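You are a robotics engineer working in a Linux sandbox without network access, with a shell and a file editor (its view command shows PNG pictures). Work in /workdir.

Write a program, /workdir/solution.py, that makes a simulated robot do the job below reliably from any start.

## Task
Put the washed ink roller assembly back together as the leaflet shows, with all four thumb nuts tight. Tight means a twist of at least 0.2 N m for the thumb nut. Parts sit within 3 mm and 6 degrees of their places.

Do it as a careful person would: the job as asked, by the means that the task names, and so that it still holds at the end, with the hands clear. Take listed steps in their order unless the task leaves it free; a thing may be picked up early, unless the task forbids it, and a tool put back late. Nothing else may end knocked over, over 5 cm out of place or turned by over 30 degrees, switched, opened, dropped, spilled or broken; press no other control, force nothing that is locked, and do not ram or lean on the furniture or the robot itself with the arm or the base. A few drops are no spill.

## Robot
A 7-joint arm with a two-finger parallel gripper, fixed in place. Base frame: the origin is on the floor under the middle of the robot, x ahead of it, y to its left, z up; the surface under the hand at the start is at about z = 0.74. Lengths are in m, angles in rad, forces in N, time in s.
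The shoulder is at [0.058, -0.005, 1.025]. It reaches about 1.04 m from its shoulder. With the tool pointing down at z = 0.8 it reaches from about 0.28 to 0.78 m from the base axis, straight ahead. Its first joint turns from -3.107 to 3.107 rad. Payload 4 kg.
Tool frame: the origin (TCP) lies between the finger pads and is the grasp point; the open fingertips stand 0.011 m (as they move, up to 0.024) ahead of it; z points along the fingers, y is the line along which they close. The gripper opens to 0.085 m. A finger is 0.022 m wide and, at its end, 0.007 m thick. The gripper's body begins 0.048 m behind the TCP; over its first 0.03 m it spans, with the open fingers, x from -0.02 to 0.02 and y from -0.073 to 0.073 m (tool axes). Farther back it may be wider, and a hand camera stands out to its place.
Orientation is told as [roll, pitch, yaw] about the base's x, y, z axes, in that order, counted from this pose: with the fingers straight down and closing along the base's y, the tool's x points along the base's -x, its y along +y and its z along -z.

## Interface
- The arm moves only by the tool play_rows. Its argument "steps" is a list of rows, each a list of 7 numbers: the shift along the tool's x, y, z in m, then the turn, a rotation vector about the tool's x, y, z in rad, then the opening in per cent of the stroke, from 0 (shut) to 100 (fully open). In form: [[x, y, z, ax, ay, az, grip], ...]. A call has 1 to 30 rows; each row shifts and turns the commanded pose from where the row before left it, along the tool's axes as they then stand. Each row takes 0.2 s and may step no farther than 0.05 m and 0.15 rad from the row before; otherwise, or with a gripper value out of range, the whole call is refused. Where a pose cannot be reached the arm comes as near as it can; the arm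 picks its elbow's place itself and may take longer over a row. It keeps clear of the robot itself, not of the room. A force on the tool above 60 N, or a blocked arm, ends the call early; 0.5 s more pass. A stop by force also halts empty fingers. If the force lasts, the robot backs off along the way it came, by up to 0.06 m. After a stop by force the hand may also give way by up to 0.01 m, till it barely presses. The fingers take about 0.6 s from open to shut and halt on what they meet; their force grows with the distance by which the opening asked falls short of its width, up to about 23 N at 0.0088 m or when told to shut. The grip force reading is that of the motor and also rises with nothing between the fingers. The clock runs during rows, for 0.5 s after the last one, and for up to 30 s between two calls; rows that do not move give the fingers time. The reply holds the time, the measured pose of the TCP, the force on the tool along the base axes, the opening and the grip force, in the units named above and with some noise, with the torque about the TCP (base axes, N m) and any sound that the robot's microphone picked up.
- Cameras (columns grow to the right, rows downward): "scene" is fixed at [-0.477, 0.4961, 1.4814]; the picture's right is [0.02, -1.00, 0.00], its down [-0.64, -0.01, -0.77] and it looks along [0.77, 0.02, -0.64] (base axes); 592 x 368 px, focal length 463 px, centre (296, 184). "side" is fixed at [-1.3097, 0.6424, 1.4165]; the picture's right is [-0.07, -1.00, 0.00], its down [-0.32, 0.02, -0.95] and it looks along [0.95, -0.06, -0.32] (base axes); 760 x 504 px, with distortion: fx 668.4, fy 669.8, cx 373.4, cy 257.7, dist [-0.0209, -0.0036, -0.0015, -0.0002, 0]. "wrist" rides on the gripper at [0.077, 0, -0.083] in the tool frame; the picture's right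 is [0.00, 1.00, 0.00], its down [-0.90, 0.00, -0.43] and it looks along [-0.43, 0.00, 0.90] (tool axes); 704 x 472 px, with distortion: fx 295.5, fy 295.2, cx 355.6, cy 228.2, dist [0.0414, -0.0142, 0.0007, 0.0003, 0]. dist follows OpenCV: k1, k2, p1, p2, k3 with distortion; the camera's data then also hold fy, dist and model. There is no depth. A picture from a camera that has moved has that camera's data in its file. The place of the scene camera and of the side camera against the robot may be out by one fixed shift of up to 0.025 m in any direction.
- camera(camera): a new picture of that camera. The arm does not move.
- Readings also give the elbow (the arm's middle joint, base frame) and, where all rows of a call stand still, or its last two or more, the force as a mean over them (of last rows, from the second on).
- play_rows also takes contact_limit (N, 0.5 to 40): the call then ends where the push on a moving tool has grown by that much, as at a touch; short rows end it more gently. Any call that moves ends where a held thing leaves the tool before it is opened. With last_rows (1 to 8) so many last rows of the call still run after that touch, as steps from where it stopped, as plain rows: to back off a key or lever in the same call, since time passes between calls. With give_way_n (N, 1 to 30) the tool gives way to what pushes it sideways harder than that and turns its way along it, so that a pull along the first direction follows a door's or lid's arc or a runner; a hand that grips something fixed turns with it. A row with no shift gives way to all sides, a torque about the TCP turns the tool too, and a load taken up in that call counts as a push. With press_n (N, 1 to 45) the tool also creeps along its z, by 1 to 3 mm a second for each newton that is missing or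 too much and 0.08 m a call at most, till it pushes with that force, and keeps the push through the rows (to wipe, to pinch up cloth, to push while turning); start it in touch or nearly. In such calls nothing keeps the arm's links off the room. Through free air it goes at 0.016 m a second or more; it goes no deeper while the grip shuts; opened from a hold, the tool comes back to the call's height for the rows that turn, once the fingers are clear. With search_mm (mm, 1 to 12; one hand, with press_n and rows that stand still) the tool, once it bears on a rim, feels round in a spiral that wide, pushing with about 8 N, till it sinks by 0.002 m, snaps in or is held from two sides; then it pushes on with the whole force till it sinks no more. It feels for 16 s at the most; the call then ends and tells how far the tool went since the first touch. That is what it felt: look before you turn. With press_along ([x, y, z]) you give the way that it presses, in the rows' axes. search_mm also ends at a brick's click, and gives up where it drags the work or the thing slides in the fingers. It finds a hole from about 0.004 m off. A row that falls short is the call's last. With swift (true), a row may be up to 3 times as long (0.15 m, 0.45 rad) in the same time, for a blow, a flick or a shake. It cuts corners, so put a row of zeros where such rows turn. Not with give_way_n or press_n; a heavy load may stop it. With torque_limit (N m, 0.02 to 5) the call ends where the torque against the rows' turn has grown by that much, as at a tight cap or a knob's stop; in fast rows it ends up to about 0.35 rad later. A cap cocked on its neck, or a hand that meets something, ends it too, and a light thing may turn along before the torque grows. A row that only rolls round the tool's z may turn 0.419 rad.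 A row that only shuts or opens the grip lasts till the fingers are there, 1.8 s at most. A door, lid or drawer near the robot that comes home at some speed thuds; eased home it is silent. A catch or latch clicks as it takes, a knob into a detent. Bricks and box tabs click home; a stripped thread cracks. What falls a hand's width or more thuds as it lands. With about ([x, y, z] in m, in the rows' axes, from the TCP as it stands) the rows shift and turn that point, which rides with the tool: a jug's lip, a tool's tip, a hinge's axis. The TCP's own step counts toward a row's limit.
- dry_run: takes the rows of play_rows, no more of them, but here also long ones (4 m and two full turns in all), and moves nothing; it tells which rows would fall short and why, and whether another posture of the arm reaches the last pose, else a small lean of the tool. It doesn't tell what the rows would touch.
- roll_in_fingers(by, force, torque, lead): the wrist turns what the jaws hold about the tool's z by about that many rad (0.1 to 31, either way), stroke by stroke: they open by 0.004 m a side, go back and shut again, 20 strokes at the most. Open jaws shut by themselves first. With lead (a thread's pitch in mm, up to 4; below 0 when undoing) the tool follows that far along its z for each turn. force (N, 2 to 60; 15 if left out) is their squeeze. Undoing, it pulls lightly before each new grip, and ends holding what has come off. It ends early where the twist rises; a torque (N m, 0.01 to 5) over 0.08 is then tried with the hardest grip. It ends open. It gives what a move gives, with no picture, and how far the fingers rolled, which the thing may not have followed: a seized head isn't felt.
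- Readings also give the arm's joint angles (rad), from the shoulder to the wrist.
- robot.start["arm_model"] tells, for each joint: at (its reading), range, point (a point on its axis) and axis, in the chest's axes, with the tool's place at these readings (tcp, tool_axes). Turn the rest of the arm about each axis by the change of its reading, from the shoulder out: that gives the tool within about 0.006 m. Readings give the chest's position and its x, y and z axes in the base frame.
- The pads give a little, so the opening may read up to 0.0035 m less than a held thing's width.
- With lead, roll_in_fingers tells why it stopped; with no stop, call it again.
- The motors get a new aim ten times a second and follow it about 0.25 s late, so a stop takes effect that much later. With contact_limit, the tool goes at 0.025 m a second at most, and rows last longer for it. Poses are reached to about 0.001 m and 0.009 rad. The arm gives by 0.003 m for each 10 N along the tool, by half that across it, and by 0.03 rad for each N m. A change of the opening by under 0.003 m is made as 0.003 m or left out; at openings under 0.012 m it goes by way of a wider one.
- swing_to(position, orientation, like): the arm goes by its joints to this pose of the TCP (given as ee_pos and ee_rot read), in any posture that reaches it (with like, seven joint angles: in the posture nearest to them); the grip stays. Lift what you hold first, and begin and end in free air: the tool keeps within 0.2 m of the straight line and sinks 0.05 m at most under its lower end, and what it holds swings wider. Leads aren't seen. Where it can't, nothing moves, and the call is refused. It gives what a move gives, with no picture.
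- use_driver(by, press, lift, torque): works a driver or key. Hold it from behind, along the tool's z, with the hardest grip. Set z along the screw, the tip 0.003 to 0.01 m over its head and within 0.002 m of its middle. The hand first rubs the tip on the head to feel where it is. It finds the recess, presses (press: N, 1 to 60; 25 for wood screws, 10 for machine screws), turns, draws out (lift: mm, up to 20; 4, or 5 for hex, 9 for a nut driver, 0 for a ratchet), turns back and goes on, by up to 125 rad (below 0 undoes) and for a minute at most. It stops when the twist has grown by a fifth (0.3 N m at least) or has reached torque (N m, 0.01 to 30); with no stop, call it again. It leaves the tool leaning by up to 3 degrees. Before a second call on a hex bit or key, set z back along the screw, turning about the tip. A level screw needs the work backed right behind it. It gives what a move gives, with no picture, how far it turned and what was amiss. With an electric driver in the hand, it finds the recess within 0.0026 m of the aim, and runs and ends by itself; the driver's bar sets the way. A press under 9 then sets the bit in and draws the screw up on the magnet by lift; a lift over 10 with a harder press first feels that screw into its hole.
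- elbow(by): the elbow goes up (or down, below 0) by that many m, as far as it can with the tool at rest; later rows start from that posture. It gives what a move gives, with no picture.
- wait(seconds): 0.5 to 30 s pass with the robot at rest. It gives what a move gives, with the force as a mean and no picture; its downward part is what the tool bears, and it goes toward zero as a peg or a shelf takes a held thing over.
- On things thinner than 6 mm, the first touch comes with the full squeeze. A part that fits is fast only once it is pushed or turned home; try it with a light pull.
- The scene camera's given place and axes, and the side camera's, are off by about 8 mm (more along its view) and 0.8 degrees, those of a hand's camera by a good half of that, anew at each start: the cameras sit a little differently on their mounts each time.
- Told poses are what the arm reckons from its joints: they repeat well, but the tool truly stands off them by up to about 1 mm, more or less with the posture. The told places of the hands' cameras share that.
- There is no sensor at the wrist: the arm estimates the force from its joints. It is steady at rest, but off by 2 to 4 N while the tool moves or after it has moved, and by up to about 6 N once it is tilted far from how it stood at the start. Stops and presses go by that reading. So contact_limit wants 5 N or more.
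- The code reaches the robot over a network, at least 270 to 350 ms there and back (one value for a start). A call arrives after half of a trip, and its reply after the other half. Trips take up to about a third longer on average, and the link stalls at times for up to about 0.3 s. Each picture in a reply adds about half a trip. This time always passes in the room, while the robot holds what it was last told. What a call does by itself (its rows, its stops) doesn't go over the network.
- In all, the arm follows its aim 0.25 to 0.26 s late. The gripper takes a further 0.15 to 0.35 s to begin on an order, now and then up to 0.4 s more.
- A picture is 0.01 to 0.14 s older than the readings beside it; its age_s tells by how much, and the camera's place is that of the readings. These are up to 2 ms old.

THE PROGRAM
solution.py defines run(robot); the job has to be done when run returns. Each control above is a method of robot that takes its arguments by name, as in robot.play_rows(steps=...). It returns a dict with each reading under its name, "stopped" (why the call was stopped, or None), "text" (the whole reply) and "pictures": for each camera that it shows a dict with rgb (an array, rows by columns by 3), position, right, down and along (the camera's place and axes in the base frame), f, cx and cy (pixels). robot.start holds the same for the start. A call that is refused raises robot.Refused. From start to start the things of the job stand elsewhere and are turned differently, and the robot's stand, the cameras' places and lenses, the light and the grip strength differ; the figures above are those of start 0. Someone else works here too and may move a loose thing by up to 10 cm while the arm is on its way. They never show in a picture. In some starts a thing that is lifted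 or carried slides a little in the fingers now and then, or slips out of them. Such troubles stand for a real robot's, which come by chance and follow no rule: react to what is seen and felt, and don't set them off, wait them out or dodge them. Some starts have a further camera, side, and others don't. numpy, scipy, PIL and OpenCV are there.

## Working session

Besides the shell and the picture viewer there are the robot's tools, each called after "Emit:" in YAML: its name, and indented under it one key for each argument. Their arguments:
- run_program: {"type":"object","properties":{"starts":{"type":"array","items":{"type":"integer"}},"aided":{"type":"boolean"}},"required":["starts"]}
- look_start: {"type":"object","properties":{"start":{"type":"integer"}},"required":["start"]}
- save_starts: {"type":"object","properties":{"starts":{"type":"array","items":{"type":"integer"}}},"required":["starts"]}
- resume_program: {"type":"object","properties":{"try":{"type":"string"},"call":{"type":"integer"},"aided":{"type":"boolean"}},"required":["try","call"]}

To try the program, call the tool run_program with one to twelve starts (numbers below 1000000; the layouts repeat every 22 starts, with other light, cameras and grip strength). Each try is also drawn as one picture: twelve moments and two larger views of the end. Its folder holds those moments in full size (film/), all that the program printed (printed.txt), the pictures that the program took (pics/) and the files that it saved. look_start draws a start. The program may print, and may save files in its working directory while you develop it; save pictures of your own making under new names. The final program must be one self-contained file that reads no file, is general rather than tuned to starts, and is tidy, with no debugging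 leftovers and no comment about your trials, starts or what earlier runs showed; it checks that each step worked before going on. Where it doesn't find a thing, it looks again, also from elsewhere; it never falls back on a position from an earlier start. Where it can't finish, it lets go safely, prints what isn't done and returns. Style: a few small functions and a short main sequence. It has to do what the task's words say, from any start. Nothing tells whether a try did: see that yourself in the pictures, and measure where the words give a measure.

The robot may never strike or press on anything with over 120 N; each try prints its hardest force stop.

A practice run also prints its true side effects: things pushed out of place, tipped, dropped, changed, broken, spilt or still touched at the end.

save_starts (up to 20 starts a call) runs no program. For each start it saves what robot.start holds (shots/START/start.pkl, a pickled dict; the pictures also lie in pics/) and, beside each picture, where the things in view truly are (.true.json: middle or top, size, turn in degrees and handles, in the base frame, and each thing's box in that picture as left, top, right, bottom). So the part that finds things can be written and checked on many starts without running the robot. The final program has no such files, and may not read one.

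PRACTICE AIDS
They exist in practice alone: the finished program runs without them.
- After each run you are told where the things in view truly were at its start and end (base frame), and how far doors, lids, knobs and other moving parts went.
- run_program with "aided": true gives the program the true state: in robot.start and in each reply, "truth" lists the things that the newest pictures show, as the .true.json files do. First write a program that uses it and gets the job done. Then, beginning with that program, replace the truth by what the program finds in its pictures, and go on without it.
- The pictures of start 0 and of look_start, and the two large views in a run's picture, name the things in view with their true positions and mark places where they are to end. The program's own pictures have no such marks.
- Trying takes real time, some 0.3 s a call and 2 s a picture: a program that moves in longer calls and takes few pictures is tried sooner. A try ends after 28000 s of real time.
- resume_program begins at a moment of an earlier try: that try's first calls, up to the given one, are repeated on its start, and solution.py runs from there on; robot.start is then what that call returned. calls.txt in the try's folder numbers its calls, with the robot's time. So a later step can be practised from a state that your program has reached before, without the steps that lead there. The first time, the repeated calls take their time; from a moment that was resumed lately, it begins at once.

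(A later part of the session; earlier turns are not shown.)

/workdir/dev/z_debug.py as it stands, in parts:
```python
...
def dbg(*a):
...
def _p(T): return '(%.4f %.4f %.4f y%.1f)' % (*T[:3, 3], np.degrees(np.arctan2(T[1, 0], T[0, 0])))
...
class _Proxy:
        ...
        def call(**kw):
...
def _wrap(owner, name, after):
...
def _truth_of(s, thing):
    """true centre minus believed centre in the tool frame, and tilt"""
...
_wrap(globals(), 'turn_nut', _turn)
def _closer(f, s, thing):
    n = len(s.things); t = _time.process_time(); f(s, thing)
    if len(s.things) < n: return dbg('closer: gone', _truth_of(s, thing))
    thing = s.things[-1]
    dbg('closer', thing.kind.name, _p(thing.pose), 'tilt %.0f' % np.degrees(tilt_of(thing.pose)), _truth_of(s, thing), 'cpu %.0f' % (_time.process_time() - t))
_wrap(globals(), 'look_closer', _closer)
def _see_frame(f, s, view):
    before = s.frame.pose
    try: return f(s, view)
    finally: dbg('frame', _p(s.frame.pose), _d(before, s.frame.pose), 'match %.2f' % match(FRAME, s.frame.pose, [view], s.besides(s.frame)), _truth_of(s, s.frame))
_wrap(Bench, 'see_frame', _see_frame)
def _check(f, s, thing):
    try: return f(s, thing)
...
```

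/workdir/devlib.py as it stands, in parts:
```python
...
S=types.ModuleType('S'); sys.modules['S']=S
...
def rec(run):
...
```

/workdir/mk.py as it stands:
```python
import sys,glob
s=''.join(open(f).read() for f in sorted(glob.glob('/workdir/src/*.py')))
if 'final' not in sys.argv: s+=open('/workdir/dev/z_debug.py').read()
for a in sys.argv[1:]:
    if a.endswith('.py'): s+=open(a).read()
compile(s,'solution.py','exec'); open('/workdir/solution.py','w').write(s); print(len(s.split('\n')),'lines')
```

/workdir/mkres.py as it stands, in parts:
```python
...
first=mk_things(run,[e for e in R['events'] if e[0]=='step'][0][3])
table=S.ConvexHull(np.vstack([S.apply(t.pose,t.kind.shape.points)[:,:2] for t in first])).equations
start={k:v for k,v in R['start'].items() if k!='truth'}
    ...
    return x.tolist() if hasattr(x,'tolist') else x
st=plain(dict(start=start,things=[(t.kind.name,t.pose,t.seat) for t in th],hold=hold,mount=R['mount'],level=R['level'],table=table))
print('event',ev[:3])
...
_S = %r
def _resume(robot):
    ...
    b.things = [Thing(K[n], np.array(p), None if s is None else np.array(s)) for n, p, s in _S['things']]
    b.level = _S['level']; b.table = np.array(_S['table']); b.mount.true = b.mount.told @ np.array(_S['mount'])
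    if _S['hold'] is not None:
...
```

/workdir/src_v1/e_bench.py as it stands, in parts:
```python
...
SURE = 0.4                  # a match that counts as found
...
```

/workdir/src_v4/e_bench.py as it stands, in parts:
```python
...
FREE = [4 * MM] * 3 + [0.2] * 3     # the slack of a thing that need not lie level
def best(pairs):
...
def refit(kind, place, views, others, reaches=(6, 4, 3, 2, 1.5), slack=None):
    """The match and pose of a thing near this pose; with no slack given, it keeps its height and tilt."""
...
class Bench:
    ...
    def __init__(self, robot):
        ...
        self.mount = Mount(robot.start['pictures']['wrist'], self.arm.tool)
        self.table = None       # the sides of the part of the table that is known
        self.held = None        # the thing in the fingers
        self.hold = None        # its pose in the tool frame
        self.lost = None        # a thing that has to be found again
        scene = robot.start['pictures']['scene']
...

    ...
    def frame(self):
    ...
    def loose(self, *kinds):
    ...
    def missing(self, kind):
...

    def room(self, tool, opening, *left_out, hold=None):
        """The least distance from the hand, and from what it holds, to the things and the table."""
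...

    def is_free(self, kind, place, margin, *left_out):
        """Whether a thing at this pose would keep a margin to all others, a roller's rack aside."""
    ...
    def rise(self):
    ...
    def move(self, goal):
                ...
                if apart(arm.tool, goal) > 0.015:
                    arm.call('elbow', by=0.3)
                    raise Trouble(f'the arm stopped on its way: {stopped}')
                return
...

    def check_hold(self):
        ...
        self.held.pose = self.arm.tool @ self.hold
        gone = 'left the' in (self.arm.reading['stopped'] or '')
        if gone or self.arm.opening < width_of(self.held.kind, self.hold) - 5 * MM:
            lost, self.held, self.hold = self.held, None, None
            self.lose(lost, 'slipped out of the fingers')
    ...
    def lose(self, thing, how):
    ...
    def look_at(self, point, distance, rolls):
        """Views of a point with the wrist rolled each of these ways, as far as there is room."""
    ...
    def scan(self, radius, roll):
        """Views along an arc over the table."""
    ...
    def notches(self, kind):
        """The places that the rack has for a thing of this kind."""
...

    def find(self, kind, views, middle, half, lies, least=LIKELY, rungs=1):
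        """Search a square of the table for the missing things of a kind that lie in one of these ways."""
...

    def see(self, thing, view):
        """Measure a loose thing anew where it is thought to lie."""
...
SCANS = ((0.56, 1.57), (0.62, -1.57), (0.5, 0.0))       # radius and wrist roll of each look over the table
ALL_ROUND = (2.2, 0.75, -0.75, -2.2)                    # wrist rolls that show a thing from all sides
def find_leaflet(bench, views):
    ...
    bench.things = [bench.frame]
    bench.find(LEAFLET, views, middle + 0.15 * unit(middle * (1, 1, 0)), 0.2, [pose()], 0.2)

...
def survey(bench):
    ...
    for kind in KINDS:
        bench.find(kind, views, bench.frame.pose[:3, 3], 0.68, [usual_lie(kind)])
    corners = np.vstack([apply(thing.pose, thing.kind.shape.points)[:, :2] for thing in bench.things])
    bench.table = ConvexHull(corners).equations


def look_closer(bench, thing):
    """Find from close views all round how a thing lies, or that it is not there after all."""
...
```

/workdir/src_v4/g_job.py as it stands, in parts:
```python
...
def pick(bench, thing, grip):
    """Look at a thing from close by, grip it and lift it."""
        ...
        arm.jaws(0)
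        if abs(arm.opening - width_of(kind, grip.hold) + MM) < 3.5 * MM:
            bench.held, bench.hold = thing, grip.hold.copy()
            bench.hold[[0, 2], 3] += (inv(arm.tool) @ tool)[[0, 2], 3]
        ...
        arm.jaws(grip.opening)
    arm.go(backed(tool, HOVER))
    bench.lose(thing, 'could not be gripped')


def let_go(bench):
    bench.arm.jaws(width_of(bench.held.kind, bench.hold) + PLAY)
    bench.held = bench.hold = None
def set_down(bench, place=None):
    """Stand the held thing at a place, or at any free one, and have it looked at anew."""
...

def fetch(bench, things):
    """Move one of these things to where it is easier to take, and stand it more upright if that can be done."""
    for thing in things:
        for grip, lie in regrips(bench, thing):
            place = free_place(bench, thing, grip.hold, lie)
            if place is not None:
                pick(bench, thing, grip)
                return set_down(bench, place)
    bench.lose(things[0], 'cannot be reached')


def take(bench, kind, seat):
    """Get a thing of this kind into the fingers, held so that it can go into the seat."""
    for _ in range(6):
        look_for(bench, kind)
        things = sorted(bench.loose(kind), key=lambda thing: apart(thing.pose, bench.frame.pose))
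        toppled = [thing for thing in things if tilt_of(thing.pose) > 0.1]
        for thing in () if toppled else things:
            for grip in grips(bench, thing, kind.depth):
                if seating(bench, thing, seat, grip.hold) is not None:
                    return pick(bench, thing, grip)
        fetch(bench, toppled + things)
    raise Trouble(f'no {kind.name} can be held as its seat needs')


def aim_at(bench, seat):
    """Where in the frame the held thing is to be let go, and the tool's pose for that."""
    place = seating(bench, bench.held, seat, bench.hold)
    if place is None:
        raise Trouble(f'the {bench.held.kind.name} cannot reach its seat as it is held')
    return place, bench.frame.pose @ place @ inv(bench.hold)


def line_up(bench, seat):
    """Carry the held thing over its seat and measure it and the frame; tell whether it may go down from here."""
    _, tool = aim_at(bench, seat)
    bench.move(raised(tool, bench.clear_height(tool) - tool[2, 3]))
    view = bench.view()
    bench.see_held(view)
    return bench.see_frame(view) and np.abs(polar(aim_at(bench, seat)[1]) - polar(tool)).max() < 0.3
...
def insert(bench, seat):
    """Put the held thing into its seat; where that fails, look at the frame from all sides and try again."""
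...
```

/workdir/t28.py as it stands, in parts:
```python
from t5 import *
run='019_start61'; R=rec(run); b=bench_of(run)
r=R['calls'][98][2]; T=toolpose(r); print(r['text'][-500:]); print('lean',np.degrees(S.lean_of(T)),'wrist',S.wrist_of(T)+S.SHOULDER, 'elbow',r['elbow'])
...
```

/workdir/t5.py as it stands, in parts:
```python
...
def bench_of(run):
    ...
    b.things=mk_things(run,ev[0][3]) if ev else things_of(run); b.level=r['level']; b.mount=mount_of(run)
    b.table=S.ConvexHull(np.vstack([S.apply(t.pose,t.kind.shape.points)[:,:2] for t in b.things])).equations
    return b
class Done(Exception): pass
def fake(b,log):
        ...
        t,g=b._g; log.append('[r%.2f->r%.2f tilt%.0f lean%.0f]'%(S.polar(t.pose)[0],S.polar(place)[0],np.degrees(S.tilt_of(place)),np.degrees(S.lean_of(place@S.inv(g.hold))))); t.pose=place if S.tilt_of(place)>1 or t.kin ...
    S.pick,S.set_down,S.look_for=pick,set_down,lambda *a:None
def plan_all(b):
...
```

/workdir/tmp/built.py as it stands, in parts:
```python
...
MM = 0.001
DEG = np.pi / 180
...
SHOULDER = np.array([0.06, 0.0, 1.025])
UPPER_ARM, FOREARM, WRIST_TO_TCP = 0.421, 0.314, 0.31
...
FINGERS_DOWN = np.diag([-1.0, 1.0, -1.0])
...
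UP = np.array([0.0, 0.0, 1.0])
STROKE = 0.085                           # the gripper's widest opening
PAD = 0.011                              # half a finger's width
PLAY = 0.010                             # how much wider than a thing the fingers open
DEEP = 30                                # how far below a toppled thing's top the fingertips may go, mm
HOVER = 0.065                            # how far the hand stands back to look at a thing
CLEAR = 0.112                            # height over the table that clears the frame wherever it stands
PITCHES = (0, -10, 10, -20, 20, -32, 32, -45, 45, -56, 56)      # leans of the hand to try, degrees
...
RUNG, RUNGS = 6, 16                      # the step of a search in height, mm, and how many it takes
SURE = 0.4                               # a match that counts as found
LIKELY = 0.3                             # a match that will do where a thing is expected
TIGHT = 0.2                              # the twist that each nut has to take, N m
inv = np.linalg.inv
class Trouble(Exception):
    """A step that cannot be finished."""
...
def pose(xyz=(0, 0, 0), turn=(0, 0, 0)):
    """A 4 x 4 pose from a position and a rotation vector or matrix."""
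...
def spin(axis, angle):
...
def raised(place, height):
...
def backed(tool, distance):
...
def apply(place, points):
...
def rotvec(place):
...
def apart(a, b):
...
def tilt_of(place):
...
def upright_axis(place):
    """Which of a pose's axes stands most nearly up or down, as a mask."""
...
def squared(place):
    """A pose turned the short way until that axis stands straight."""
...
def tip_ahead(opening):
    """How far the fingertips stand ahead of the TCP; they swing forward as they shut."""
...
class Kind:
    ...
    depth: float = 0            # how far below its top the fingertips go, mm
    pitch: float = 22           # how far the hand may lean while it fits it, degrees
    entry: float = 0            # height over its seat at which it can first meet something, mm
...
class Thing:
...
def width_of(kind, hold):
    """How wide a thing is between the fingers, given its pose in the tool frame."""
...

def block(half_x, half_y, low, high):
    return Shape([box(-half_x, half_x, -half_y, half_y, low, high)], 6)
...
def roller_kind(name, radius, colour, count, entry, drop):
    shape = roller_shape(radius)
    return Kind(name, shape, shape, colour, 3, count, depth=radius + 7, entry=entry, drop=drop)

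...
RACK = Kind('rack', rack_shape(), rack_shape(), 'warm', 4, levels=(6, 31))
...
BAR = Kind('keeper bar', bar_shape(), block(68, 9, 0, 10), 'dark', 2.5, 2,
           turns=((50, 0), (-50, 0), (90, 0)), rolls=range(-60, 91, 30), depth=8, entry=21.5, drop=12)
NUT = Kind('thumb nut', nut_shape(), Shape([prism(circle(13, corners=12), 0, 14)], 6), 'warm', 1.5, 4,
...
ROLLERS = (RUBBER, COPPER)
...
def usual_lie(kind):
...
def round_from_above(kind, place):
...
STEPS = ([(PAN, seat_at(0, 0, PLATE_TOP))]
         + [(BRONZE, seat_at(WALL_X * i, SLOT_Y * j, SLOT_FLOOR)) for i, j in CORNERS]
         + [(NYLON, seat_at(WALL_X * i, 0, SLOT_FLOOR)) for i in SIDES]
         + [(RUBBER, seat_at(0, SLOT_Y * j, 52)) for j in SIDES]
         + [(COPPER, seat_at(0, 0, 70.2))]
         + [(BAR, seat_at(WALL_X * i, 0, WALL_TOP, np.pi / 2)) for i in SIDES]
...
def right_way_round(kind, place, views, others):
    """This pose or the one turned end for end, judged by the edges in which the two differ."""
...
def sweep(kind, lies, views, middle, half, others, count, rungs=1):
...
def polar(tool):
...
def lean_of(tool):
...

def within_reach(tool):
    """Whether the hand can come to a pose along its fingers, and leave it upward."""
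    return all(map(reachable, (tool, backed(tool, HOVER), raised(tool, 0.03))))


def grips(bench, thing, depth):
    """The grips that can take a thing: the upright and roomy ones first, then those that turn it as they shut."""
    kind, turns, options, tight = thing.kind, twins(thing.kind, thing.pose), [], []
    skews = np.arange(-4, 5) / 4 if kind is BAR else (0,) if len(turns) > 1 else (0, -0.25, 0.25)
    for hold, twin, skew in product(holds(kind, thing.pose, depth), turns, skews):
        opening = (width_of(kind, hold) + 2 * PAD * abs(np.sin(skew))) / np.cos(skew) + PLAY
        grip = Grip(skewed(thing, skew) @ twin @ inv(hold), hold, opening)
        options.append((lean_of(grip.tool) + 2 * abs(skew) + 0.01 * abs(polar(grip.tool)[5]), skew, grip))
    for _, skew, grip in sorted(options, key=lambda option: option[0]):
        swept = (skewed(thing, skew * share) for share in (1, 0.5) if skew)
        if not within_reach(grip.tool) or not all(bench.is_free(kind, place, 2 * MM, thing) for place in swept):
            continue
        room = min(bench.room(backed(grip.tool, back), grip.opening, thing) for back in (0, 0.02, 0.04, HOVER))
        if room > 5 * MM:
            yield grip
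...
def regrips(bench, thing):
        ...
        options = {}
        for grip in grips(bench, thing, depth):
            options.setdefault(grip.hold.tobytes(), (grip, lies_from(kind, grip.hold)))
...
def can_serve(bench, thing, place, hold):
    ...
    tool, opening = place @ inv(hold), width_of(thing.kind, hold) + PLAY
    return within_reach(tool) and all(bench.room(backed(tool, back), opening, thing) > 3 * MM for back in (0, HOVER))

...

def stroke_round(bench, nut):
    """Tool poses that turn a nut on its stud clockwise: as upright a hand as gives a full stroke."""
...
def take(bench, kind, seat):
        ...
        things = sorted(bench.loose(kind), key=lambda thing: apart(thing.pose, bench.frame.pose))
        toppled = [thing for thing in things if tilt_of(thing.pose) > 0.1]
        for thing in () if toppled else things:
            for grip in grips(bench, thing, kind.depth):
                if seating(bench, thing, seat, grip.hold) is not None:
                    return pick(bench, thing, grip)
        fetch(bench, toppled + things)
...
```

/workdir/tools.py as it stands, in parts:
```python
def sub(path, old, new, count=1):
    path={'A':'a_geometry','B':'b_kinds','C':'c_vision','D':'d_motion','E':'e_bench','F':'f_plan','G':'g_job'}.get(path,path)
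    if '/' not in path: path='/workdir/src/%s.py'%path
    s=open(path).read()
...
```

```bash
cd /workdir; cat > tmp/ed1.py <<'E'
import sys; sys.path.insert(0,'/workdir')
from tools import sub
# ---- constants
sub('A',"PLAY = 0.010 ","THIN = 0.0025                            # an opening under which the fingers are empty\nPLAY = 0.010 ")
sub('A',"LIKELY = 0.3 ","PLAIN = 0.5                              # a match that needs no comparing with others\nLIKELY = 0.3 ")
# ---- widths
sub('B','''def block(half_x''','''def opening_for(kind, hold):
    """How far the fingers open to pass a thing that may lie askew between them."""
    x, y, _ = np.abs(apply(hold, kind.bulk.points)).T
    return 2 * y[x < max(PAD, x.min()) + 4 * MM].max() + PLAY


def block(half_x''')
# ---- bench
sub('E','''        self.table = None       # the sides of the part of the table that is known
''','''        self.table = None       # the sides of the part of the table that is known
        self.ground = np.zeros((1, 3))      # the same with the robot, between which there are no walls
        self.barred = []        # tool poses that could not be reached
''')
sub('E','''    def room(self, tool''','''    def beyond(self, place):
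        """How far a pose lies outside the known ground."""
        return max((self.ground @ np.r_[place[:2, 3], 1]).max(), 0)

    def is_barred(self, tool):
        return any(apart(tool, bar) < 0.08 and np.linalg.norm(rotvec(inv(bar) @ tool)) < 0.15 for bar in self.barred)

    def room(self, tool''')
sub('E','''                    arm.call('elbow', by=0.3)
''','''                    self.barred.append(goal)
                    done = np.argmin([np.abs(tool - arm.tool).sum() for tool in poses])
                    arm.go(([start] * 4 + poses)[done])
                    arm.call('elbow', by=0.3)
''')
sub('E','''        gone = 'left the' in (self.arm.reading['stopped'] or '')
        if gone or self.arm.opening < width_of(self.held.kind, self.hold) - 5 * MM:
''','''        if 'left the' in (self.arm.reading['stopped'] or '') or self.arm.opening < THIN:
''')
s=open('/workdir/src/e_bench.py').read()
a=s.index("    def find(self, kind"); b=s.index("    def see(self, thing")
s=s[:a]+'''    def finds(self, kind, views, middle, half, lies, rungs=1):
        """The matches and poses of what may be things that lie in one of these ways in a square of the table."""
        middle, count = np.r_[middle[:2], self.level], 20 if len(lies) == 1 else 40
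        guesses = sweep(kind, lies, views, middle, half, self.things, count, rungs) + self.notches(kind)
        reaches = (10, 6, 4, 3, 2) if kind.cell > 3 else (4, 3, 2, 1.5)
        return [refit(kind, guess, views, self.things, reaches, FREE if rungs > 1 else None) for guess in guesses]

    def likely(self, kind, finds, least):
        """The poses among these finds at which a missing thing could lie, the best first."""
        for score, place in sorted(finds, key=lambda pair: -pair[0]):
            if self.missing(kind) and score > least and self.beyond(place) < 0.15 and self.is_free(kind, place, -6 * MM):
                yield place

    def find(self, kind, views, middle, half, least=LIKELY):
        """Add the missing things of a kind that lie as usual in a square of the table."""
        if self.missing(kind):
            for place in self.likely(kind, self.finds(kind, views, middle, half, [usual_lie(kind)]), least):
                self.things.append(Thing(kind, place))

'''+s[b:]
s=s.replace("0.2, [pose()], 0.2)","0.2, least=0.2)").replace("0.68, [usual_lie(kind)])\n","0.68)\n")
s=s.replace("    bench.table = ConvexHull(corners).equations\n","    bench.table, bench.ground = ConvexHull(corners).equations, ConvexHull([*corners, SHOULDER[:2]]).equations\n")
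a=s.index("def look_closer(")
s=s[:a]+'''def look_closer(bench, kind, place):
    """Find from close views all round how a thing lies; tell whether it is there after all."""
    middle, others = apply(place, kind.bulk.middle), bench.things
    bench.things = [*others, Thing(kind, place)]
    try:
        views = list(bench.look_at(middle, 0.16 + 0.6 * kind.shape.size, ALL_ROUND))
    finally:
        bench.things = others
    guesses = [place, *sweep(kind, kind.leanings, views, np.r_[middle[:2], bench.level], 0.02, others, 30, RUNGS)]
    score, place = best(refit(kind, guess, views, others, slack=FREE) for guess in guesses)
    place = right_way_round(kind, place, views, others)
    level = refit(kind, squared(place), views, others, slack=np.r_[FREE[:3], 0.1 * upright_axis(place)])
    place = level[1] if level[0] > score - 0.04 else place
    there = score > SURE and bench.is_free(kind, place, -5 * MM)
    if there:
        bench.things.append(Thing(kind, place))
    return there


def confirm(bench, kind, finds, least=LIKELY):
    """Look closer at the best few of these finds; tell whether one of them is a thing of this kind."""
    tried = []
    for place in bench.likely(kind, finds, least):
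        if len(tried) < 3 and all(apart(place, other) > 0.03 for other in tried):
            if look_closer(bench, kind, place):
                return True
            tried.append(place)
    return False


def find_near(bench, kind, place):
    """Look round a place: on the table first, then on and against other things."""
    spot = np.r_[place[:2, 3], bench.level]
    views = list(bench.look_at(spot, 0.28, ALL_ROUND))
    for racked in (RACK, *ROLLERS) if kind in ROLLERS else ():
        bench.find(racked, views, spot, 0.25, SURE)
    finds = bench.finds(kind, views, spot, 0.16, kind.lies)
    if bench.missing(kind) and not confirm(bench, kind, finds, PLAIN):
        for lies in (kind.lies[:1], kind.lies, kind.leanings):
            finds += bench.finds(kind, views, spot, 0.12, lies, RUNGS)
        confirm(bench, kind, finds)


def look_for(bench, kind):
    """Look for a thing that has gone from its place, and if none of a kind is at hand, look everywhere."""
    if bench.lost is not None:
        bench.rise()
        lost, bench.lost, bench.arm.aim = bench.lost, None, STROKE
        find_near(bench, lost.kind, lost.pose)
    for radius, roll in SCANS[::-1]:
        if not bench.loose(kind):
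            views, lies = bench.scan(radius, roll), [usual_lie(kind), *kind.lies]
            confirm(bench, kind, bench.finds(kind, views, bench.frame.pose[:3, 3], 0.68, lies))
    if not bench.loose(kind):
        find_near(bench, kind, bench.frame.pose)
    if not bench.loose(kind):
        raise Trouble(f'no {kind.name} was found')
'''
open('/workdir/src/e_bench.py','w').write(s)
# ---- plan
sub('F','''def within_reach(tool):
    """Whether the hand can come to a pose along its fingers, and leave it upward."""
    return all(map(reachable, (tool, backed(tool, HOVER), raised(tool, 0.03))))
''','''def within_reach(bench, tool):
    """Whether the hand can come to a pose along its fingers and leave it upward, with the wrist clear of walls."""
    return (bench.beyond(backed(tool, HOVER + WRIST_TO_TCP)) < bench.beyond(tool) + 0.09 and not bench.is_barred(tool)
            and all(map(reachable, (tool, backed(tool, HOVER), raised(tool, 0.03)))))
''')
sub('F','''def grips(bench, thing, depth):''','''def grips(bench, thing, depth, askew):''')
sub('F','''    skews = np.arange(-4, 5) / 4 if kind is BAR else (0,) if len(turns) > 1 else (0, -0.25, 0.25)
    for hold, twin, skew in product(holds(kind, thing.pose, depth), turns, skews):
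        opening = (width_of(kind, hold) + 2 * PAD * abs(np.sin(skew))) / np.cos(skew) + PLAY
        grip = Grip(skewed(thing, skew) @ twin @ inv(hold), hold, opening)
        options.append((lean_of(grip.tool) + 2 * abs(skew) + 0.01 * abs(polar(grip.tool)[5]), skew, grip))
''','''    skews = (0,) if round_from_above(kind, thing.pose) else np.arange(-askew, askew + 0.1, 0.25)
    margin = 2 * MM if bench.is_free(kind, thing.pose, 2 * MM, thing) else -5 * MM
    skews = [skew for skew in skews
             if all(bench.is_free(kind, skewed(thing, skew * share), margin, thing) for share in (1, 0.5) if skew)]
    for hold, twin, skew in product(holds(kind, thing.pose, depth), turns, skews):
        tool = skewed(thing, skew) @ twin @ inv(hold)
        options.append((lean_of(tool) + 2 * abs(skew) + 0.01 * abs(polar(tool)[5]), tool, hold))
''')
sub('F','''    for _, skew, grip in sorted(options, key=lambda option: option[0]):
        swept = (skewed(thing, skew * share) for share in (1, 0.5) if skew)
        if not within_reach(grip.tool) or not all(bench.is_free(kind, place, 2 * MM, thing) for place in swept):
            continue
        room = min(bench.room(backed(grip.tool, back), grip.opening, thing) for back in (0, 0.02, 0.04, HOVER))
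''','''    for _, tool, hold in sorted(options, key=lambda option: option[0]):
        grip = Grip(tool, hold, opening_for(kind, inv(tool) @ thing.pose))
        if grip.opening > STROKE or not within_reach(bench, tool):
            continue
        room = min(bench.room(backed(tool, back), grip.opening, thing) for back in (0, 0.02, 0.04, HOVER))
''')
sub('F',"for grip in grips(bench, thing, depth):","for grip in grips(bench, thing, depth, max(kind.askew, 0.75)):")
sub('F',"    return within_reach(tool) and all(bench.room(backed(tool, back), opening, thing) > 3 * MM for back in (0, HOVER))",
 "    return within_reach(bench, tool) and all(\n        bench.room(backed(tool, back), opening, thing) > 3 * MM for back in (0, HOVER))")
sub('B',"    pitch: float = 22 ","    askew: float = 0.25         # how far the fingers may turn it as they shut to fit it, rad\n    pitch: float = 22 ")
sub('B',"depth=radius + 7, entry","depth=radius + 7, askew=0, entry")
sub('B',"rolls=range(-60, 91, 30), depth=8,","rolls=range(-60, 91, 30), depth=8, askew=1,")
# ---- job
sub('G','''        if abs(arm.opening - width_of(kind, grip.hold) + MM) < 3.5 * MM:
''','''        if THIN < arm.opening < grip.opening - 3 * MM:
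''')
sub('G','''    arm.go(backed(tool, HOVER))
    bench.lose(thing, 'could''','''    arm.go(backed(tool, HOVER))
    bench.barred.append(tool)
    bench.lose(thing, 'could''')
sub('G',"bench.arm.jaws(width_of(bench.held.kind, bench.hold) + PLAY)","bench.arm.jaws(bench.arm.opening + PLAY)")
s=open('/workdir/src/g_job.py').read()
a=s.index("def fetch("); b=s.index("def line_up(")
s=s[:a]+'''def fetch(bench, things):
    """Move one of these things to where it is easier to take, and stand it more upright; tell whether one could be."""
    for thing in things:
        for grip, lie in regrips(bench, thing):
            place = free_place(bench, thing, grip.hold, lie)
            if place is not None:
                pick(bench, thing, grip)
                set_down(bench, place)
                return True
    return False


def take(bench, kind, seat):
    """Get a thing of this kind into the fingers, held so that it can go into the seat."""
    for _ in range(6):
        look_for(bench, kind)
        things = sorted(bench.loose(kind), key=lambda thing: apart(thing.pose, bench.frame.pose))
        upright = [thing for thing in things if tilt_of(thing.pose) < 0.1]
        if fetch(bench, [thing for thing in things if thing not in upright]):
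            continue
        for thing in upright:
            for grip in grips(bench, thing, kind.depth, kind.askew):
                if seating(bench, thing, seat, grip.hold) is not None:
                    return pick(bench, thing, grip)
        if not fetch(bench, upright):
            bench.barred.clear()
            bench.lose(things[0], 'cannot be reached')
    raise Trouble(f'no {kind.name} can be held as its seat needs')


def aim_at(bench, seat):
    """Where in the frame the held thing is to be let go, and the tool's pose for that."""
    kind, place = bench.held.kind, seating(bench, bench.held, seat, bench.hold)
    if place is None or abs(bench.arm.opening - width_of(kind, bench.hold) + MM) > 3.5 * MM:
        raise Trouble(f'the {kind.name} cannot go into its seat as it is held')
    return place, bench.frame.pose @ place @ inv(bench.hold)


'''+s[b:]
open('/workdir/src/g_job.py','w').write(s)
E
python tmp/ed1.py
python - <<'E'
import re
s=open('/workdir/t5.py').read()
s=s.replace("    b.table=S.ConvexHull(np.vstack([S.apply(t.pose,t.kind.shape.points)[:,:2] for t in b.things])).equations\n","    P=np.vstack([S.apply(t.pose,t.kind.shape.points)[:,:2] for t in b.things]); b.table=S.ConvexHull(P).equations; b.ground=S.ConvexHull([*P,S.SHOULDER[:2]]).equations\n")
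open('/workdir/t5.py','w').write(s)
s=open('/workdir/mkres.py').read()
s=s.replace("table=S.ConvexHull(np.vstack([S.apply(t.pose,t.kind.shape.points)[:,:2] for t in first])).equations","P=np.vstack([S.apply(t.pose,t.kind.shape.points)[:,:2] for t in first]); table=S.ConvexHull(P).equations; ground=S.ConvexHull([*P,S.SHOULDER[:2]]).equations").replace("table=table))","table=table,ground=ground))").replace("b.table = np.array(_S['table']);","b.table = np.array(_S['table']); b.ground = np.array(_S['ground']);")
open('/workdir/mkres.py','w').write(s)
s=open('/workdir/dev/z_debug.py').read()
s=s.replace('''def _closer(f, s, thing):
    n = len(s.things); t = _time.process_time(); f(s, thing)
    if len(s.things) < n: return dbg('closer: gone', _truth_of(s, thing))
    thing = s.things[-1]
''','''def _closer(f, s, kind, place):
    t = _time.process_time()
    if not f(s, kind, place): return dbg('closer: gone', _p(place), _truth_of(s, Thing(kind, place)))
    thing = s.things[-1]
''').replace("""'cpu %.0f' % (_time.process_time() - t))
_wrap(globals(), 'look_closer', _closer)""","""'cpu %.0f' % (_time.process_time() - t))
    return True
_wrap(globals(), 'look_closer', _closer)
def _finds(f, s, kind, *a, **k):
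    t = _time.process_time(); out = f(s, kind, *a, **k)
    if s.table is not None: dbg('finds', kind.name, len(a[3]), [(round(sc, 2), apply(p, kind.bulk.middle).round(3).tolist(), round(np.degrees(tilt_of(p)))) for sc, p in sorted(out, key=lambda x: -x[0])[:2]], 'cpu %.0f' % (_time.process_time() - t))
    return out
_wrap(Bench, 'finds', _finds)""")
open('/workdir/dev/z_debug.py','w').write(s)
E
python mk.py; cat > tmp/layouts.py <<'E'
import glob,sys
sys.path.insert(0,'/workdir')
seen={}
for f in sorted(glob.glob('/workdir/runs/01[1-9]*/rec.pkl')):
    r=f.split('/')[3]
    if r[:3] in('012','013','014','015'): continue
    seen[int(r.split('start')[1])%22]=r
print(' '.join(seen[k] for k in sorted(seen)))
E
L=($(python tmp/layouts.py)); echo ${#L[@]} ${L[@]}; (python t5.py ${L[@]:0:10} > tmp/p1.txt 2>&1 &  python t5.py ${L[@]:10} > tmp/p2.txt 2>&1; wait); cat tmp/p1.txt tmp/p2.txt | cut -c1-420 | paste - - | sed 's/019_start//;s/01._start//'
```

```text
1660 lines
22 018_start0 018_start1 019_start46 018_start3 011_start26 019_start49 011_start50 018_start7 019_start52 017_start75 019_start54 011_start33 019_start56 011_start57 019_start58 019_start59 019_start60 019_start61 019_start62 019_start63 011_start64 019_start65
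0 dri:0 bro:0 bro:0 bro:0 bro:10 nyl:0 nyl:0 rub:0 rub:0 cop:0/h7 kee:0/h7 kee:32 [r0.84->r0.66 tilt0 lean32] kee:0/h7 thu:0/s20@0 thu:0/s20@0 thu:0/s20@0 thu:0/s20@0	   t 3.0
1 dri:0 bro:10 bro:0 bro:0 bro:0 nyl:0 nyl:0 rub:0 rub:0 cop:0/h7 kee:0/h7 kee:0/h7 thu:0/s20@0 thu:0/s20@0 thu:0/s20@0 thu:0/s20@0	   t 2.8
46 dri:0 bro:0 bro:0 bro:0 bro:0 nyl:0 nyl:10 rub:0 rub:0 cop:0/h7 kee:20/h6 kee:20/h6 thu:0/s20@0 thu:0/s20@0 thu:0/s20@0 thu:10/s20@10	   t 3.1
3 dri:0 bro:0 bro:0 bro:0 bro:0 nyl:0 nyl:0 rub:0 rub:0 cop:10/h6 kee:0/h7 kee:0/h7 thu:0/s20@0 thu:0/s20@0 thu:0/s20@0 thu:20/s20@0	   t 3.1
26 dri:0 bro:10 bro:0 bro:0 bro:0 nyl:0 nyl:20 [r0.80->r0.60 tilt0 lean20] nyl:0 rub:0 rub:0 cop:0/h7 kee:0/h7 kee:0/h7 thu:0/s20@0 thu:10/s20@0 thu:0/s20@0 thu:0/s20@0	   t 3.1
49 dri:0 bro:0 bro:0 bro:0 bro:0 nyl:0 nyl:0 rub:0 rub:0 cop:0/h7 kee:10/h6 kee:20/h6 thu:0/s20@0 thu:0/s20@0 thu:0/s20@0 thu:20/s20@0	   t 3.1
50 dri:0 bro:0 bro:0 bro:0 bro:0 nyl:0 nyl:45 [r0.81->r0.60 tilt0 lean45] nyl:0 rub:0 MISSING rubber roller MISSING copper roller kee:0 kee:0 thu:0/s20@0 thu:0/s20@0 thu:0/s20@0 thu:10/s20@0	   t 1.7
7 dri:0 bro:0 bro:0 bro:0 bro:0 nyl:10 nyl:0 rub:0 rub:0 cop:0/h7 kee:20/h6 MISSING keeper bar thu:0/s20@0 thu:0/s20@0 thu:0/s20@0 thu:32/s20@0	   t 2.3
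52 dri:0 bro:0 bro:0 bro:0 bro:0 nyl:0 nyl:0 rub:0 rub:0 cop:0/h7 kee:0/h7 kee:20/h6 thu:0/s20@0 thu:0/s20@0 thu:0/s20@0 thu:0/s20@0	   t 2.8
75 dri:10 bro:0 bro:0 bro:10 bro:0 nyl:0 nyl:0 rub:0 rub:0 cop:0/h7 kee:0/h7 kee:10/h6 thu:0/s20@0 thu:0/s20@0 thu:0/s20@0 thu:0/s20@0	   t 2.9
54 dri:0 bro:0 bro:0 bro:0 bro:0 nyl:0 nyl:0 rub:0 rub:0 cop:0/h7 kee:20/h6 kee:0/h7 thu:0/s20@0 thu:0/s20@0 thu:0/s20@0 thu:0/s20@0	   t 2.8
33 dri:0 bro:0 bro:10 bro:10 bro:0 nyl:0 nyl:45 [r0.84->r0.51 tilt0 lean45] nyl:10 rub:0 rub:0 cop:12/h7 kee:20/h6 kee:10/h6 thu:10/s20@10 thu:0/s20@0 thu:10/s19@32 thu:0/s20@0	   t 3.3
56 dri:20 bro:0 bro:0 bro:0 bro:10 nyl:20 nyl:0 rub:0 rub:0 cop:0/h7 kee:0/h7 kee:0/h7 thu:0/s20@0 thu:0/s20@0 thu:20/s20@0 thu:0/s20@0	   t 2.9
57 dri:0 bro:0 bro:0 bro:0 bro:0 nyl:0 nyl:56 [r0.89->r0.66 tilt0 lean56] nyl:0 rub:0 rub:0 cop:0/h7 kee:0/h7 kee:0/h7 thu:0/s20@0 thu:20/s20@0 thu:10/s20@0 thu:10/s20@0	   t 3.0
58 dri:0 bro:0 bro:0 bro:0 bro:0 nyl:0 nyl:0 rub:0 rub:0 cop:0/h7 kee:10/h6 kee:0/h7 thu:10/s20@0 thu:0/s20@0 thu:0/s20@0 thu:10/s20@0	   t 2.9
59 dri:0 bro:0 bro:0 bro:0 bro:0 nyl:0 nyl:0 rub:0 rub:0 cop:0/h7 kee:10/h6 kee:20/h6 thu:20/s20@0 thu:0/s20@0 thu:0/s20@0 thu:0/s20@0	   t 2.8
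60 dri:0 bro:0 bro:0 bro:0 bro:0 nyl:0 nyl:10 rub:0 rub:0 cop:0/h7 kee:0/h7 kee:0/h7 thu:20/s20@0 thu:0/s20@0 thu:20/s20@0 thu:0/s20@0	   t 2.7
61 dri:0 bro:0 bro:0 bro:0 bro:0 nyl:0 nyl:0 rub:0 rub:0 cop:0/h7 kee:0/h7 kee:20/h6 thu:0/s20@0 thu:10/s20@0 thu:0/s20@0 thu:20/s20@0	   t 2.6
62 dri:0 bro:0 bro:0 bro:0 bro:0 nyl:10 nyl:0 rub:0 rub:0 cop:0/h7 kee:20/h6 kee:0/h7 thu:10/s20@0 thu:0/s20@0 thu:0/s20@0 thu:0/s20@0	   t 2.8
63 dri:0 bro:0 bro:0 bro:0 bro:20 nyl:0 nyl:0 rub:0 rub:0 cop:0/h7 kee:10/h6 kee:10/h6 thu:0/s20@0 thu:0/s20@0 thu:0/s20@0 thu:45 [r0.83->r0.66 tilt0 lean45] thu:0/s20@0	   t 3.3
64 dri:10 bro:0 bro:0 bro:10 bro:10 nyl:20 nyl:10 rub:0 rub:0 cop:0/h7 kee:20/h6 kee:0/h7 thu:10/s20@20 thu:0/s20@0 thu:10/s20@32 thu:0/s20@0	   t 3.4
65 dri:0 bro:10 bro:0 bro:10 bro:0 nyl:0 nyl:0 rub:0 rub:0 cop:0/h7 kee:0/h7 kee:20/h6 thu:0/s20@0 thu:0/s20@0 thu:20/s20@0 thu:20/s20@0	   t 2.6
```

```bash
cd /workdir; cat > t29.py <<'E'
# random fallen parts on the plate, in the pan and beside frame / leaflet / rack: can they be fetched?
from t5 import *
import subprocess
L=subprocess.run(['python','tmp/layouts.py'],capture_output=True,text=True).stdout.split()
L=[r for r in L if r not in('011_start50','018_start7')]
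def make(seed):
    rng=np.random.default_rng(seed); run=L[rng.integers(len(L))]; b=bench_of(run); step=int(rng.integers(16)); kind,seat=S.STEPS[step]
    for k,s in S.STEPS[:step]:
        t=min(b.loose(k),key=lambda t:S.apart(t.pose,b.frame.pose)); t.seat=S.raised(s,-.006) if k is S.NUT else s.copy()
    b.place_frame(b.frame.pose); t=b.loose(kind)[0]; b.things=[x for x in b.things if x is t or x.kind is not kind or x.seat is not None]
    lies=[l for l in kind.lies if np.abs(l[2,:3]).max()>.99]
    where=['plate','frame','frame','leaflet'][rng.integers(4)] if kind not in(*S.ROLLERS,S.PAN) else ['frame','leaflet'][rng.integers(2)]
    for _ in range(3000):
        lie=lies[rng.integers(len(lies))]
        if kind is S.PAN and S.tilt_of(lie)>1: continue
        if kind is S.NUT and abs(lie[2,2])<.5: continue
        if where=='plate':
            p=b.frame.pose@S.pose((rng.uniform(-.066,.066),rng.uniform(-.07,.07),.0155),(0,0,rng.uniform(0,6.3)))@lie
            if b.is_free(kind,p,0.0005,t): break
        else:
            p=S.pose(np.r_[b.frame.pose[:2,3]+rng.uniform(-.25,.25,2),b.level],(0,0,rng.uniform(0,6.3)))@lie
            o=b.frame if where=='frame' else b.loose(S.LEAFLET)[0]
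            if b.is_free(kind,p,0.0,t) and S.gap(kind.bulk,p,[o])<.02 and b.beyond(p)<.02: break
    else: return None
    t.pose=p
    return run,b,t,seat,where,step
if __name__=='__main__':
  for seed in map(int,sys.argv[2:]) if sys.argv[1]=='only' else range(int(sys.argv[1]),int(sys.argv[2])):
    m=make(seed)
    if m is None: continue
    run,b,t,seat,where,step=m; log=[]; fake(b,log); t0=time.time(); p=t.pose; q=S.inv(b.frame.pose)@p
    try: S.take(b,t.kind,seat); res='ok'
    except S.Trouble as e: res='FAIL '+str(e)[-22:]
    print(seed,run[9:],step,t.kind.name[:3],where,'tilt%.0f'%np.degrees(S.tilt_of(p)),(S.apply(q,t.kind.bulk.middle)*1000).round().astype(int),'r%.2f'%S.polar(p)[0],res,' '.join(log)[:110],'t%.0f'%(time.time()-t0),flush=True)
E
(timeout 560 python t29.py 0 70 > tmp/p1.txt 2>&1 & timeout 560 python t29.py 70 140 > tmp/p2.txt 2>&1; wait); cat tmp/p1.txt tmp/p2.txt | awk '{n[$5]++; if($0~/FAIL/) f[$5]++} END{for(k in n) print k,n[k],f[k]+0}'; cat tmp/p1.txt tmp/p2.txt | grep -v " ok " | cut -c1-150
```

```text
plate 27 16
leaflet 49 7
frame 64 9
1 33 8 rub leaflet tilt0 [-252  -87   18] r0.74 FAIL ller cannot be reached  t1
5 59 12 thu plate tilt180 [ 23 -61  23] r0.57 FAIL  nut cannot be reached  t4
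9 54 13 thu leaflet tilt180 [113 -88   7] r0.59 FAIL  nut cannot be reached  t3
16 56 9 cop leaflet tilt0 [-128  -59   15] r0.64 FAIL ller cannot be reached  t1
17 60 13 thu plate tilt180 [-19  51  23] r0.60 FAIL  nut cannot be reached  t3
21 52 12 thu frame tilt180 [-52  94   7] r0.42 FAIL  nut cannot be reached  t3
23 0 11 kee frame tilt0 [ 35 -96   5] r0.46 FAIL  bar cannot be reached  t3
27 0 11 kee plate tilt90 [ 1 65 25] r0.62 FAIL  bar cannot be reached  t5
28 59 13 thu plate tilt180 [ 35 -65  22] r0.57 FAIL  nut cannot be reached  t3
29 64 0 dri leaflet tilt0 [ 205 -143    8] r0.89 FAIL  pan cannot be reached  t0
31 56 14 thu frame tilt180 [-30 -94   7] r0.67 FAIL  nut cannot be reached  t3
40 57 11 kee plate tilt90 [-7 68 25] r0.48 FAIL  bar cannot be reached  t2
45 64 9 cop leaflet tilt0 [ 184 -154   15] r0.89 FAIL ller cannot be reached  t0
46 56 14 thu plate tilt0 [33 53 23] r0.54 FAIL  nut cannot be reached  t4
50 61 12 thu frame tilt180 [   0 -100    7] r0.43 FAIL held as its seat needs thu:0 [r0.43->r0.42 tilt180 lean0] thu:0 [r0.42->r0.42 tilt180 lean0] th
55 65 13 thu frame tilt0 [-77 -94   7] r0.46 FAIL  nut cannot be reached  t3
61 54 5 nyl leaflet tilt90 [167 264   9] r0.75 FAIL ring cannot be reached  t1
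77 1 12 thu frame tilt180 [-130  -81    7] r0.58 FAIL  nut cannot be reached  t2
80 64 11 kee plate tilt90 [ 22 -64  24] r0.75 FAIL  bar cannot be reached  t1
84 59 11 kee plate tilt90 [ 18 -65  24] r0.56 FAIL  bar cannot be reached  t5
97 46 10 kee plate tilt90 [ 14 -68  24] r0.62 FAIL  bar cannot be reached  t3
100 61 13 thu plate tilt180 [-15 -52  22] r0.47 FAIL  nut cannot be reached  t4
115 58 11 kee plate tilt90 [44 68 25] r0.65 FAIL  bar cannot be reached  t2
120 52 13 thu plate tilt180 [  2 -58  22] r0.57 FAIL  nut cannot be reached  t3
122 63 13 thu plate tilt0 [ 36 -59  23] r0.61 FAIL  nut cannot be reached  t4
125 33 13 thu plate tilt180 [-23 -53  23] r0.73 FAIL  nut cannot be reached  t1
126 52 0 dri frame tilt0 [-136  -49    8] r0.57 FAIL  pan cannot be reached  t0
127 56 0 dri leaflet tilt0 [-150 -120    8] r0.70 FAIL  pan cannot be reached  t1
131 33 10 kee frame tilt90 [-118 -102    9] r0.76 FAIL  bar cannot be reached  t0
133 56 15 thu plate tilt0 [34 64 22] r0.52 FAIL  nut cannot be reached  t4
134 61 15 thu frame tilt180 [-77 -90   7] r0.43 FAIL  nut cannot be reached  t3
137 33 13 thu plate tilt0 [-20 -61  23] r0.74 FAIL  nut cannot be reached  t2
```

```bash
cd /workdir; cat > tmp/ed2.py <<'E'
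import sys; sys.path.insert(0,'/workdir')
from tools import sub
sub('A',"HOVER = 0.065 ","DRAG = 0.06                              # how far a thing is drawn to get it clear of others\nHOVER = 0.065 ")
sub('F','''def stroke_round(''','''def ways_out(bench, thing):
    """The best few level directions in which a thing can slide to more room and into easier reach."""
    def merit(way):
        end = pose(DRAG * way) @ thing.pose
        return gap(thing.kind.bulk, end, bench.besides(thing)) - 0.1 * abs(polar(end)[0] - 0.56) - bench.beyond(end)

    ways = [spin(2, angle * DEG)[:3, 0] for angle in range(0, 360, 15)]
    free = [way for way in ways if all(bench.is_free(thing.kind, pose(step * way) @ thing.pose, -3 * MM, thing)
                                       for step in np.linspace(0.01, DRAG, 6))]
    return sorted(free, key=merit, reverse=True)[:6]


def drags(bench, thing):
    """Tool poses at which the shut fingertips rest on the rim of a thing's top, and the ways to draw it from there."""
    points, middle = apply(thing.pose, thing.kind.bulk.points), apply(thing.pose, thing.kind.bulk.middle)
    top = points[points[:, 2] > points[:, 2].max() - 1.5 * MM]
    for pitch, way, yaw in product(PITCHES, ways_out(bench, thing), range(0, 360, 30)):
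        rim = top[((top - middle) @ way - np.abs((top - middle) @ np.cross(UP, way))).argmax()]
        tool = (pose(rim - 5 * MM * way, (0, 0, yaw * DEG)) @ pose(turn=FINGERS_DOWN) @ spin(1, pitch * DEG)
                @ pose((np.sign(pitch) * PAD, 0, -tip_ahead(0))))
        path = [pose(step * way) @ tool for step in (0, DRAG / 2, DRAG)]
        if all(within_reach(bench, step) for step in path) and all(
                bench.room(backed(step, back), 0, thing) > 2 * MM for step, back in product(path, (0, 0.03, HOVER))):
            yield tool, way


def stroke_round(''')
sub('G','''def take(bench''','''def drag(bench, things):
    """Draw one of these things clear of the others with the shut fingertips; tell whether one could be."""
    arm = bench.arm
    for thing in things:
        for tool, way in drags(bench, thing):
            arm.jaws(0)
            bench.move(backed(tool, HOVER))
            arm.feel(backed(tool, 0.012), raised(tool, -6 * MM), gentle=0.016)
            arm.play(line(arm.tool, pose(DRAG * way) @ arm.tool, 4 * MM), contact_limit=15)
            arm.go(backed(arm.tool, HOVER))
            bench.barred.append(tool)
            bench.forget(thing)
            return True
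    return False


def take(bench''')
sub('G',"        if not fetch(bench, upright):\n","        if not (drag(bench, toppled) or fetch(bench, upright) or drag(bench, upright)):\n")
sub('G','''        upright = [thing for thing in things if tilt_of(thing.pose) < 0.1]
        if fetch(bench, [thing for thing in things if thing not in upright]):
            continue
''','''        toppled = [thing for thing in things if tilt_of(thing.pose) > 0.1]
        upright = [thing for thing in things if thing not in toppled]
        if fetch(bench, toppled) or drag(bench, toppled):
            continue
''')
sub('G',"if not (drag(bench, toppled) or fetch(bench, upright) or drag(bench, upright)):","if not (fetch(bench, upright) or drag(bench, upright)):")
s=open('/workdir/t5.py').read()
s=s.replace("    S.pick,S.set_down,S.look_for=","""    def drag(bench,things):
        for t in things:
            for tool,way in S.drags(bench,t):
                log.append('drag:%.0f'%np.degrees(S.lean_of(tool))); p=S.pose(S.DRAG*way)@t.pose; low=S.apply(p,t.kind.bulk.points)[:,2].min()-b.level
                t.pose=S.raised(p,-low) if b.is_free(t.kind,S.raised(p,-low),0,t) else p; bench.barred.append(tool); return True
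        return False
    S.drag=drag
    S.pick,S.set_down,S.look_for=""")
open('/workdir/t5.py','w').write(s)
E
python tmp/ed2.py; python mk.py; F=$(cat tmp/p1.txt tmp/p2.txt | grep FAIL | cut -d' ' -f1 | tr '\n' ' '); echo $F > tmp/fails.txt; A=($F); (python t29.py only ${A[@]:0:16} > tmp/q1.txt 2>&1 & python t29.py only ${A[@]:16} > tmp/q2.txt 2>&1; wait); cat tmp/q1.txt tmp/q2.txt | cut -c1-190
```

```text
1704 lines
1 33 8 rub leaflet tilt0 [-252  -87   18] r0.74 ok drag:0 rub:0 t1
5 59 12 thu plate tilt180 [ 23 -61  23] r0.57 ok drag:0 thu:10 [r0.52->r0.48 tilt180 lean10] thu:56 [r0.48->r0.48 tilt90 lean34] thu:56 [r0.48->r0.48 tilt0 lea t8
9 54 13 thu leaflet tilt180 [113 -88   7] r0.59 FAIL  nut cannot be reached drag:0 t7
16 56 9 cop leaflet tilt0 [-128  -59   15] r0.64 ok drag:32 cop:20 [r0.61->r0.65 tilt0 lean20] cop:0 t6
17 60 13 thu plate tilt180 [-19  51  23] r0.60 FAIL  nut cannot be reached  t4
21 52 12 thu frame tilt180 [-52  94   7] r0.42 ok drag:0 thu:0 [r0.39->r0.66 tilt180 lean0] thu:56 [r0.66->r0.63 tilt90 lean34] thu:45 [r0.63->r0.63 tilt30 lean t5
23 0 11 kee frame tilt0 [ 35 -96   5] r0.46 ok drag:0 kee:0 t3
27 0 11 kee plate tilt90 [ 1 65 25] r0.62 ok drag:10 kee:20 [r0.66->r0.66 tilt50 lean44] kee:0 t14
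28 59 13 thu plate tilt180 [ 35 -65  22] r0.57 ok drag:0 thu:0 [r0.51->r0.48 tilt180 lean0] thu:56 [r0.48->r0.48 tilt90 lean34] thu:45 [r0.48->r0.48 tilt30 lean t9
29 64 0 dri leaflet tilt0 [ 205 -143    8] r0.89 ok drag:32 drag:32 dri:32 [r0.79->r0.51 tilt0 lean32] dri:0 t1
31 56 14 thu frame tilt180 [-30 -94   7] r0.67 ok drag:0 thu:0 [r0.70->r0.66 tilt180 lean0] thu:56 [r0.66->r0.60 tilt90 lean34] thu:45 [r0.60->r0.60 tilt30 lean t5
40 57 11 kee plate tilt90 [-7 68 25] r0.48 ok drag:0 kee:0 [r0.43->r0.63 tilt50 lean40] kee:0 t12
45 64 9 cop leaflet tilt0 [ 184 -154   15] r0.89 ok drag:32 cop:32 [r0.84->r0.69 tilt0 lean32] cop:0 t2
46 56 14 thu plate tilt0 [33 53 23] r0.54 FAIL  nut cannot be reached  t7
50 61 12 thu frame tilt180 [   0 -100    7] r0.43 FAIL held as its seat needs thu:0 [r0.43->r0.42 tilt180 lean0] thu:0 [r0.42->r0.42 tilt180 lean0] thu:0 [r0.42->r0.42 tilt180 lean0] thu:0 t
55 65 13 thu frame tilt0 [-77 -94   7] r0.46 ok drag:10 thu:0 t5
61 54 5 nyl leaflet tilt90 [167 264   9] r0.75 ok drag:20 nyl:56 [r0.72->r0.50 tilt90 lean34] nyl:32 [r0.50->r0.51 tilt0 lean58] nyl:0 t3
77 1 12 thu frame tilt180 [-130  -81    7] r0.58 FAIL held as its seat needs drag:0 thu:0 [r0.54->r0.66 tilt180 lean0] thu:0 [r0.66->r0.66 tilt180 lean0] thu:0 [r0.66->r0.66 tilt180 lean0 t6
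80 64 11 kee plate tilt90 [ 22 -64  24] r0.75 FAIL  bar cannot be reached  t2
84 59 11 kee plate tilt90 [ 18 -65  24] r0.56 ok drag:0 kee:0 [r0.50->r0.45 tilt50 lean40] kee:0 t18
97 46 10 kee plate tilt90 [ 14 -68  24] r0.62 ok drag:0 kee:0 [r0.59->r0.42 tilt50 lean40] kee:0 t12
100 61 13 thu plate tilt180 [-15 -52  22] r0.47 FAIL  nut cannot be reached  t6
115 58 11 kee plate tilt90 [44 68 25] r0.65 ok drag:0 kee:0 [r0.68->r0.66 tilt50 lean40] kee:0 t12
120 52 13 thu plate tilt180 [  2 -58  22] r0.57 FAIL  nut cannot be reached drag:0 drag:0 drag:10 drag:0 drag:10 t20
122 63 13 thu plate tilt0 [ 36 -59  23] r0.61 ok drag:0 thu:0 t4
125 33 13 thu plate tilt180 [-23 -53  23] r0.73 FAIL  nut cannot be reached  t2
126 52 0 dri frame tilt0 [-136  -49    8] r0.57 ok drag:0 dri:0 t0
127 56 0 dri leaflet tilt0 [-150 -120    8] r0.70 ok drag:0 dri:10 t1
131 33 10 kee frame tilt90 [-118 -102    9] r0.76 ok drag:10 kee:10 [r0.75->r0.54 tilt50 lean41] kee:10 t9
133 56 15 thu plate tilt0 [34 64 22] r0.52 ok drag:0 thu:0 t5
134 61 15 thu frame tilt180 [-77 -90   7] r0.43 FAIL held as its seat needs drag:32 thu:0 [r0.40->r0.42 tilt180 lean0] thu:0 [r0.42->r0.42 tilt180 lean0] thu:0 [r0.42->r0.42 tilt180 lean t10
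137 33 13 thu plate tilt0 [-20 -61  23] r0.74 FAIL  nut cannot be reached  t2
```

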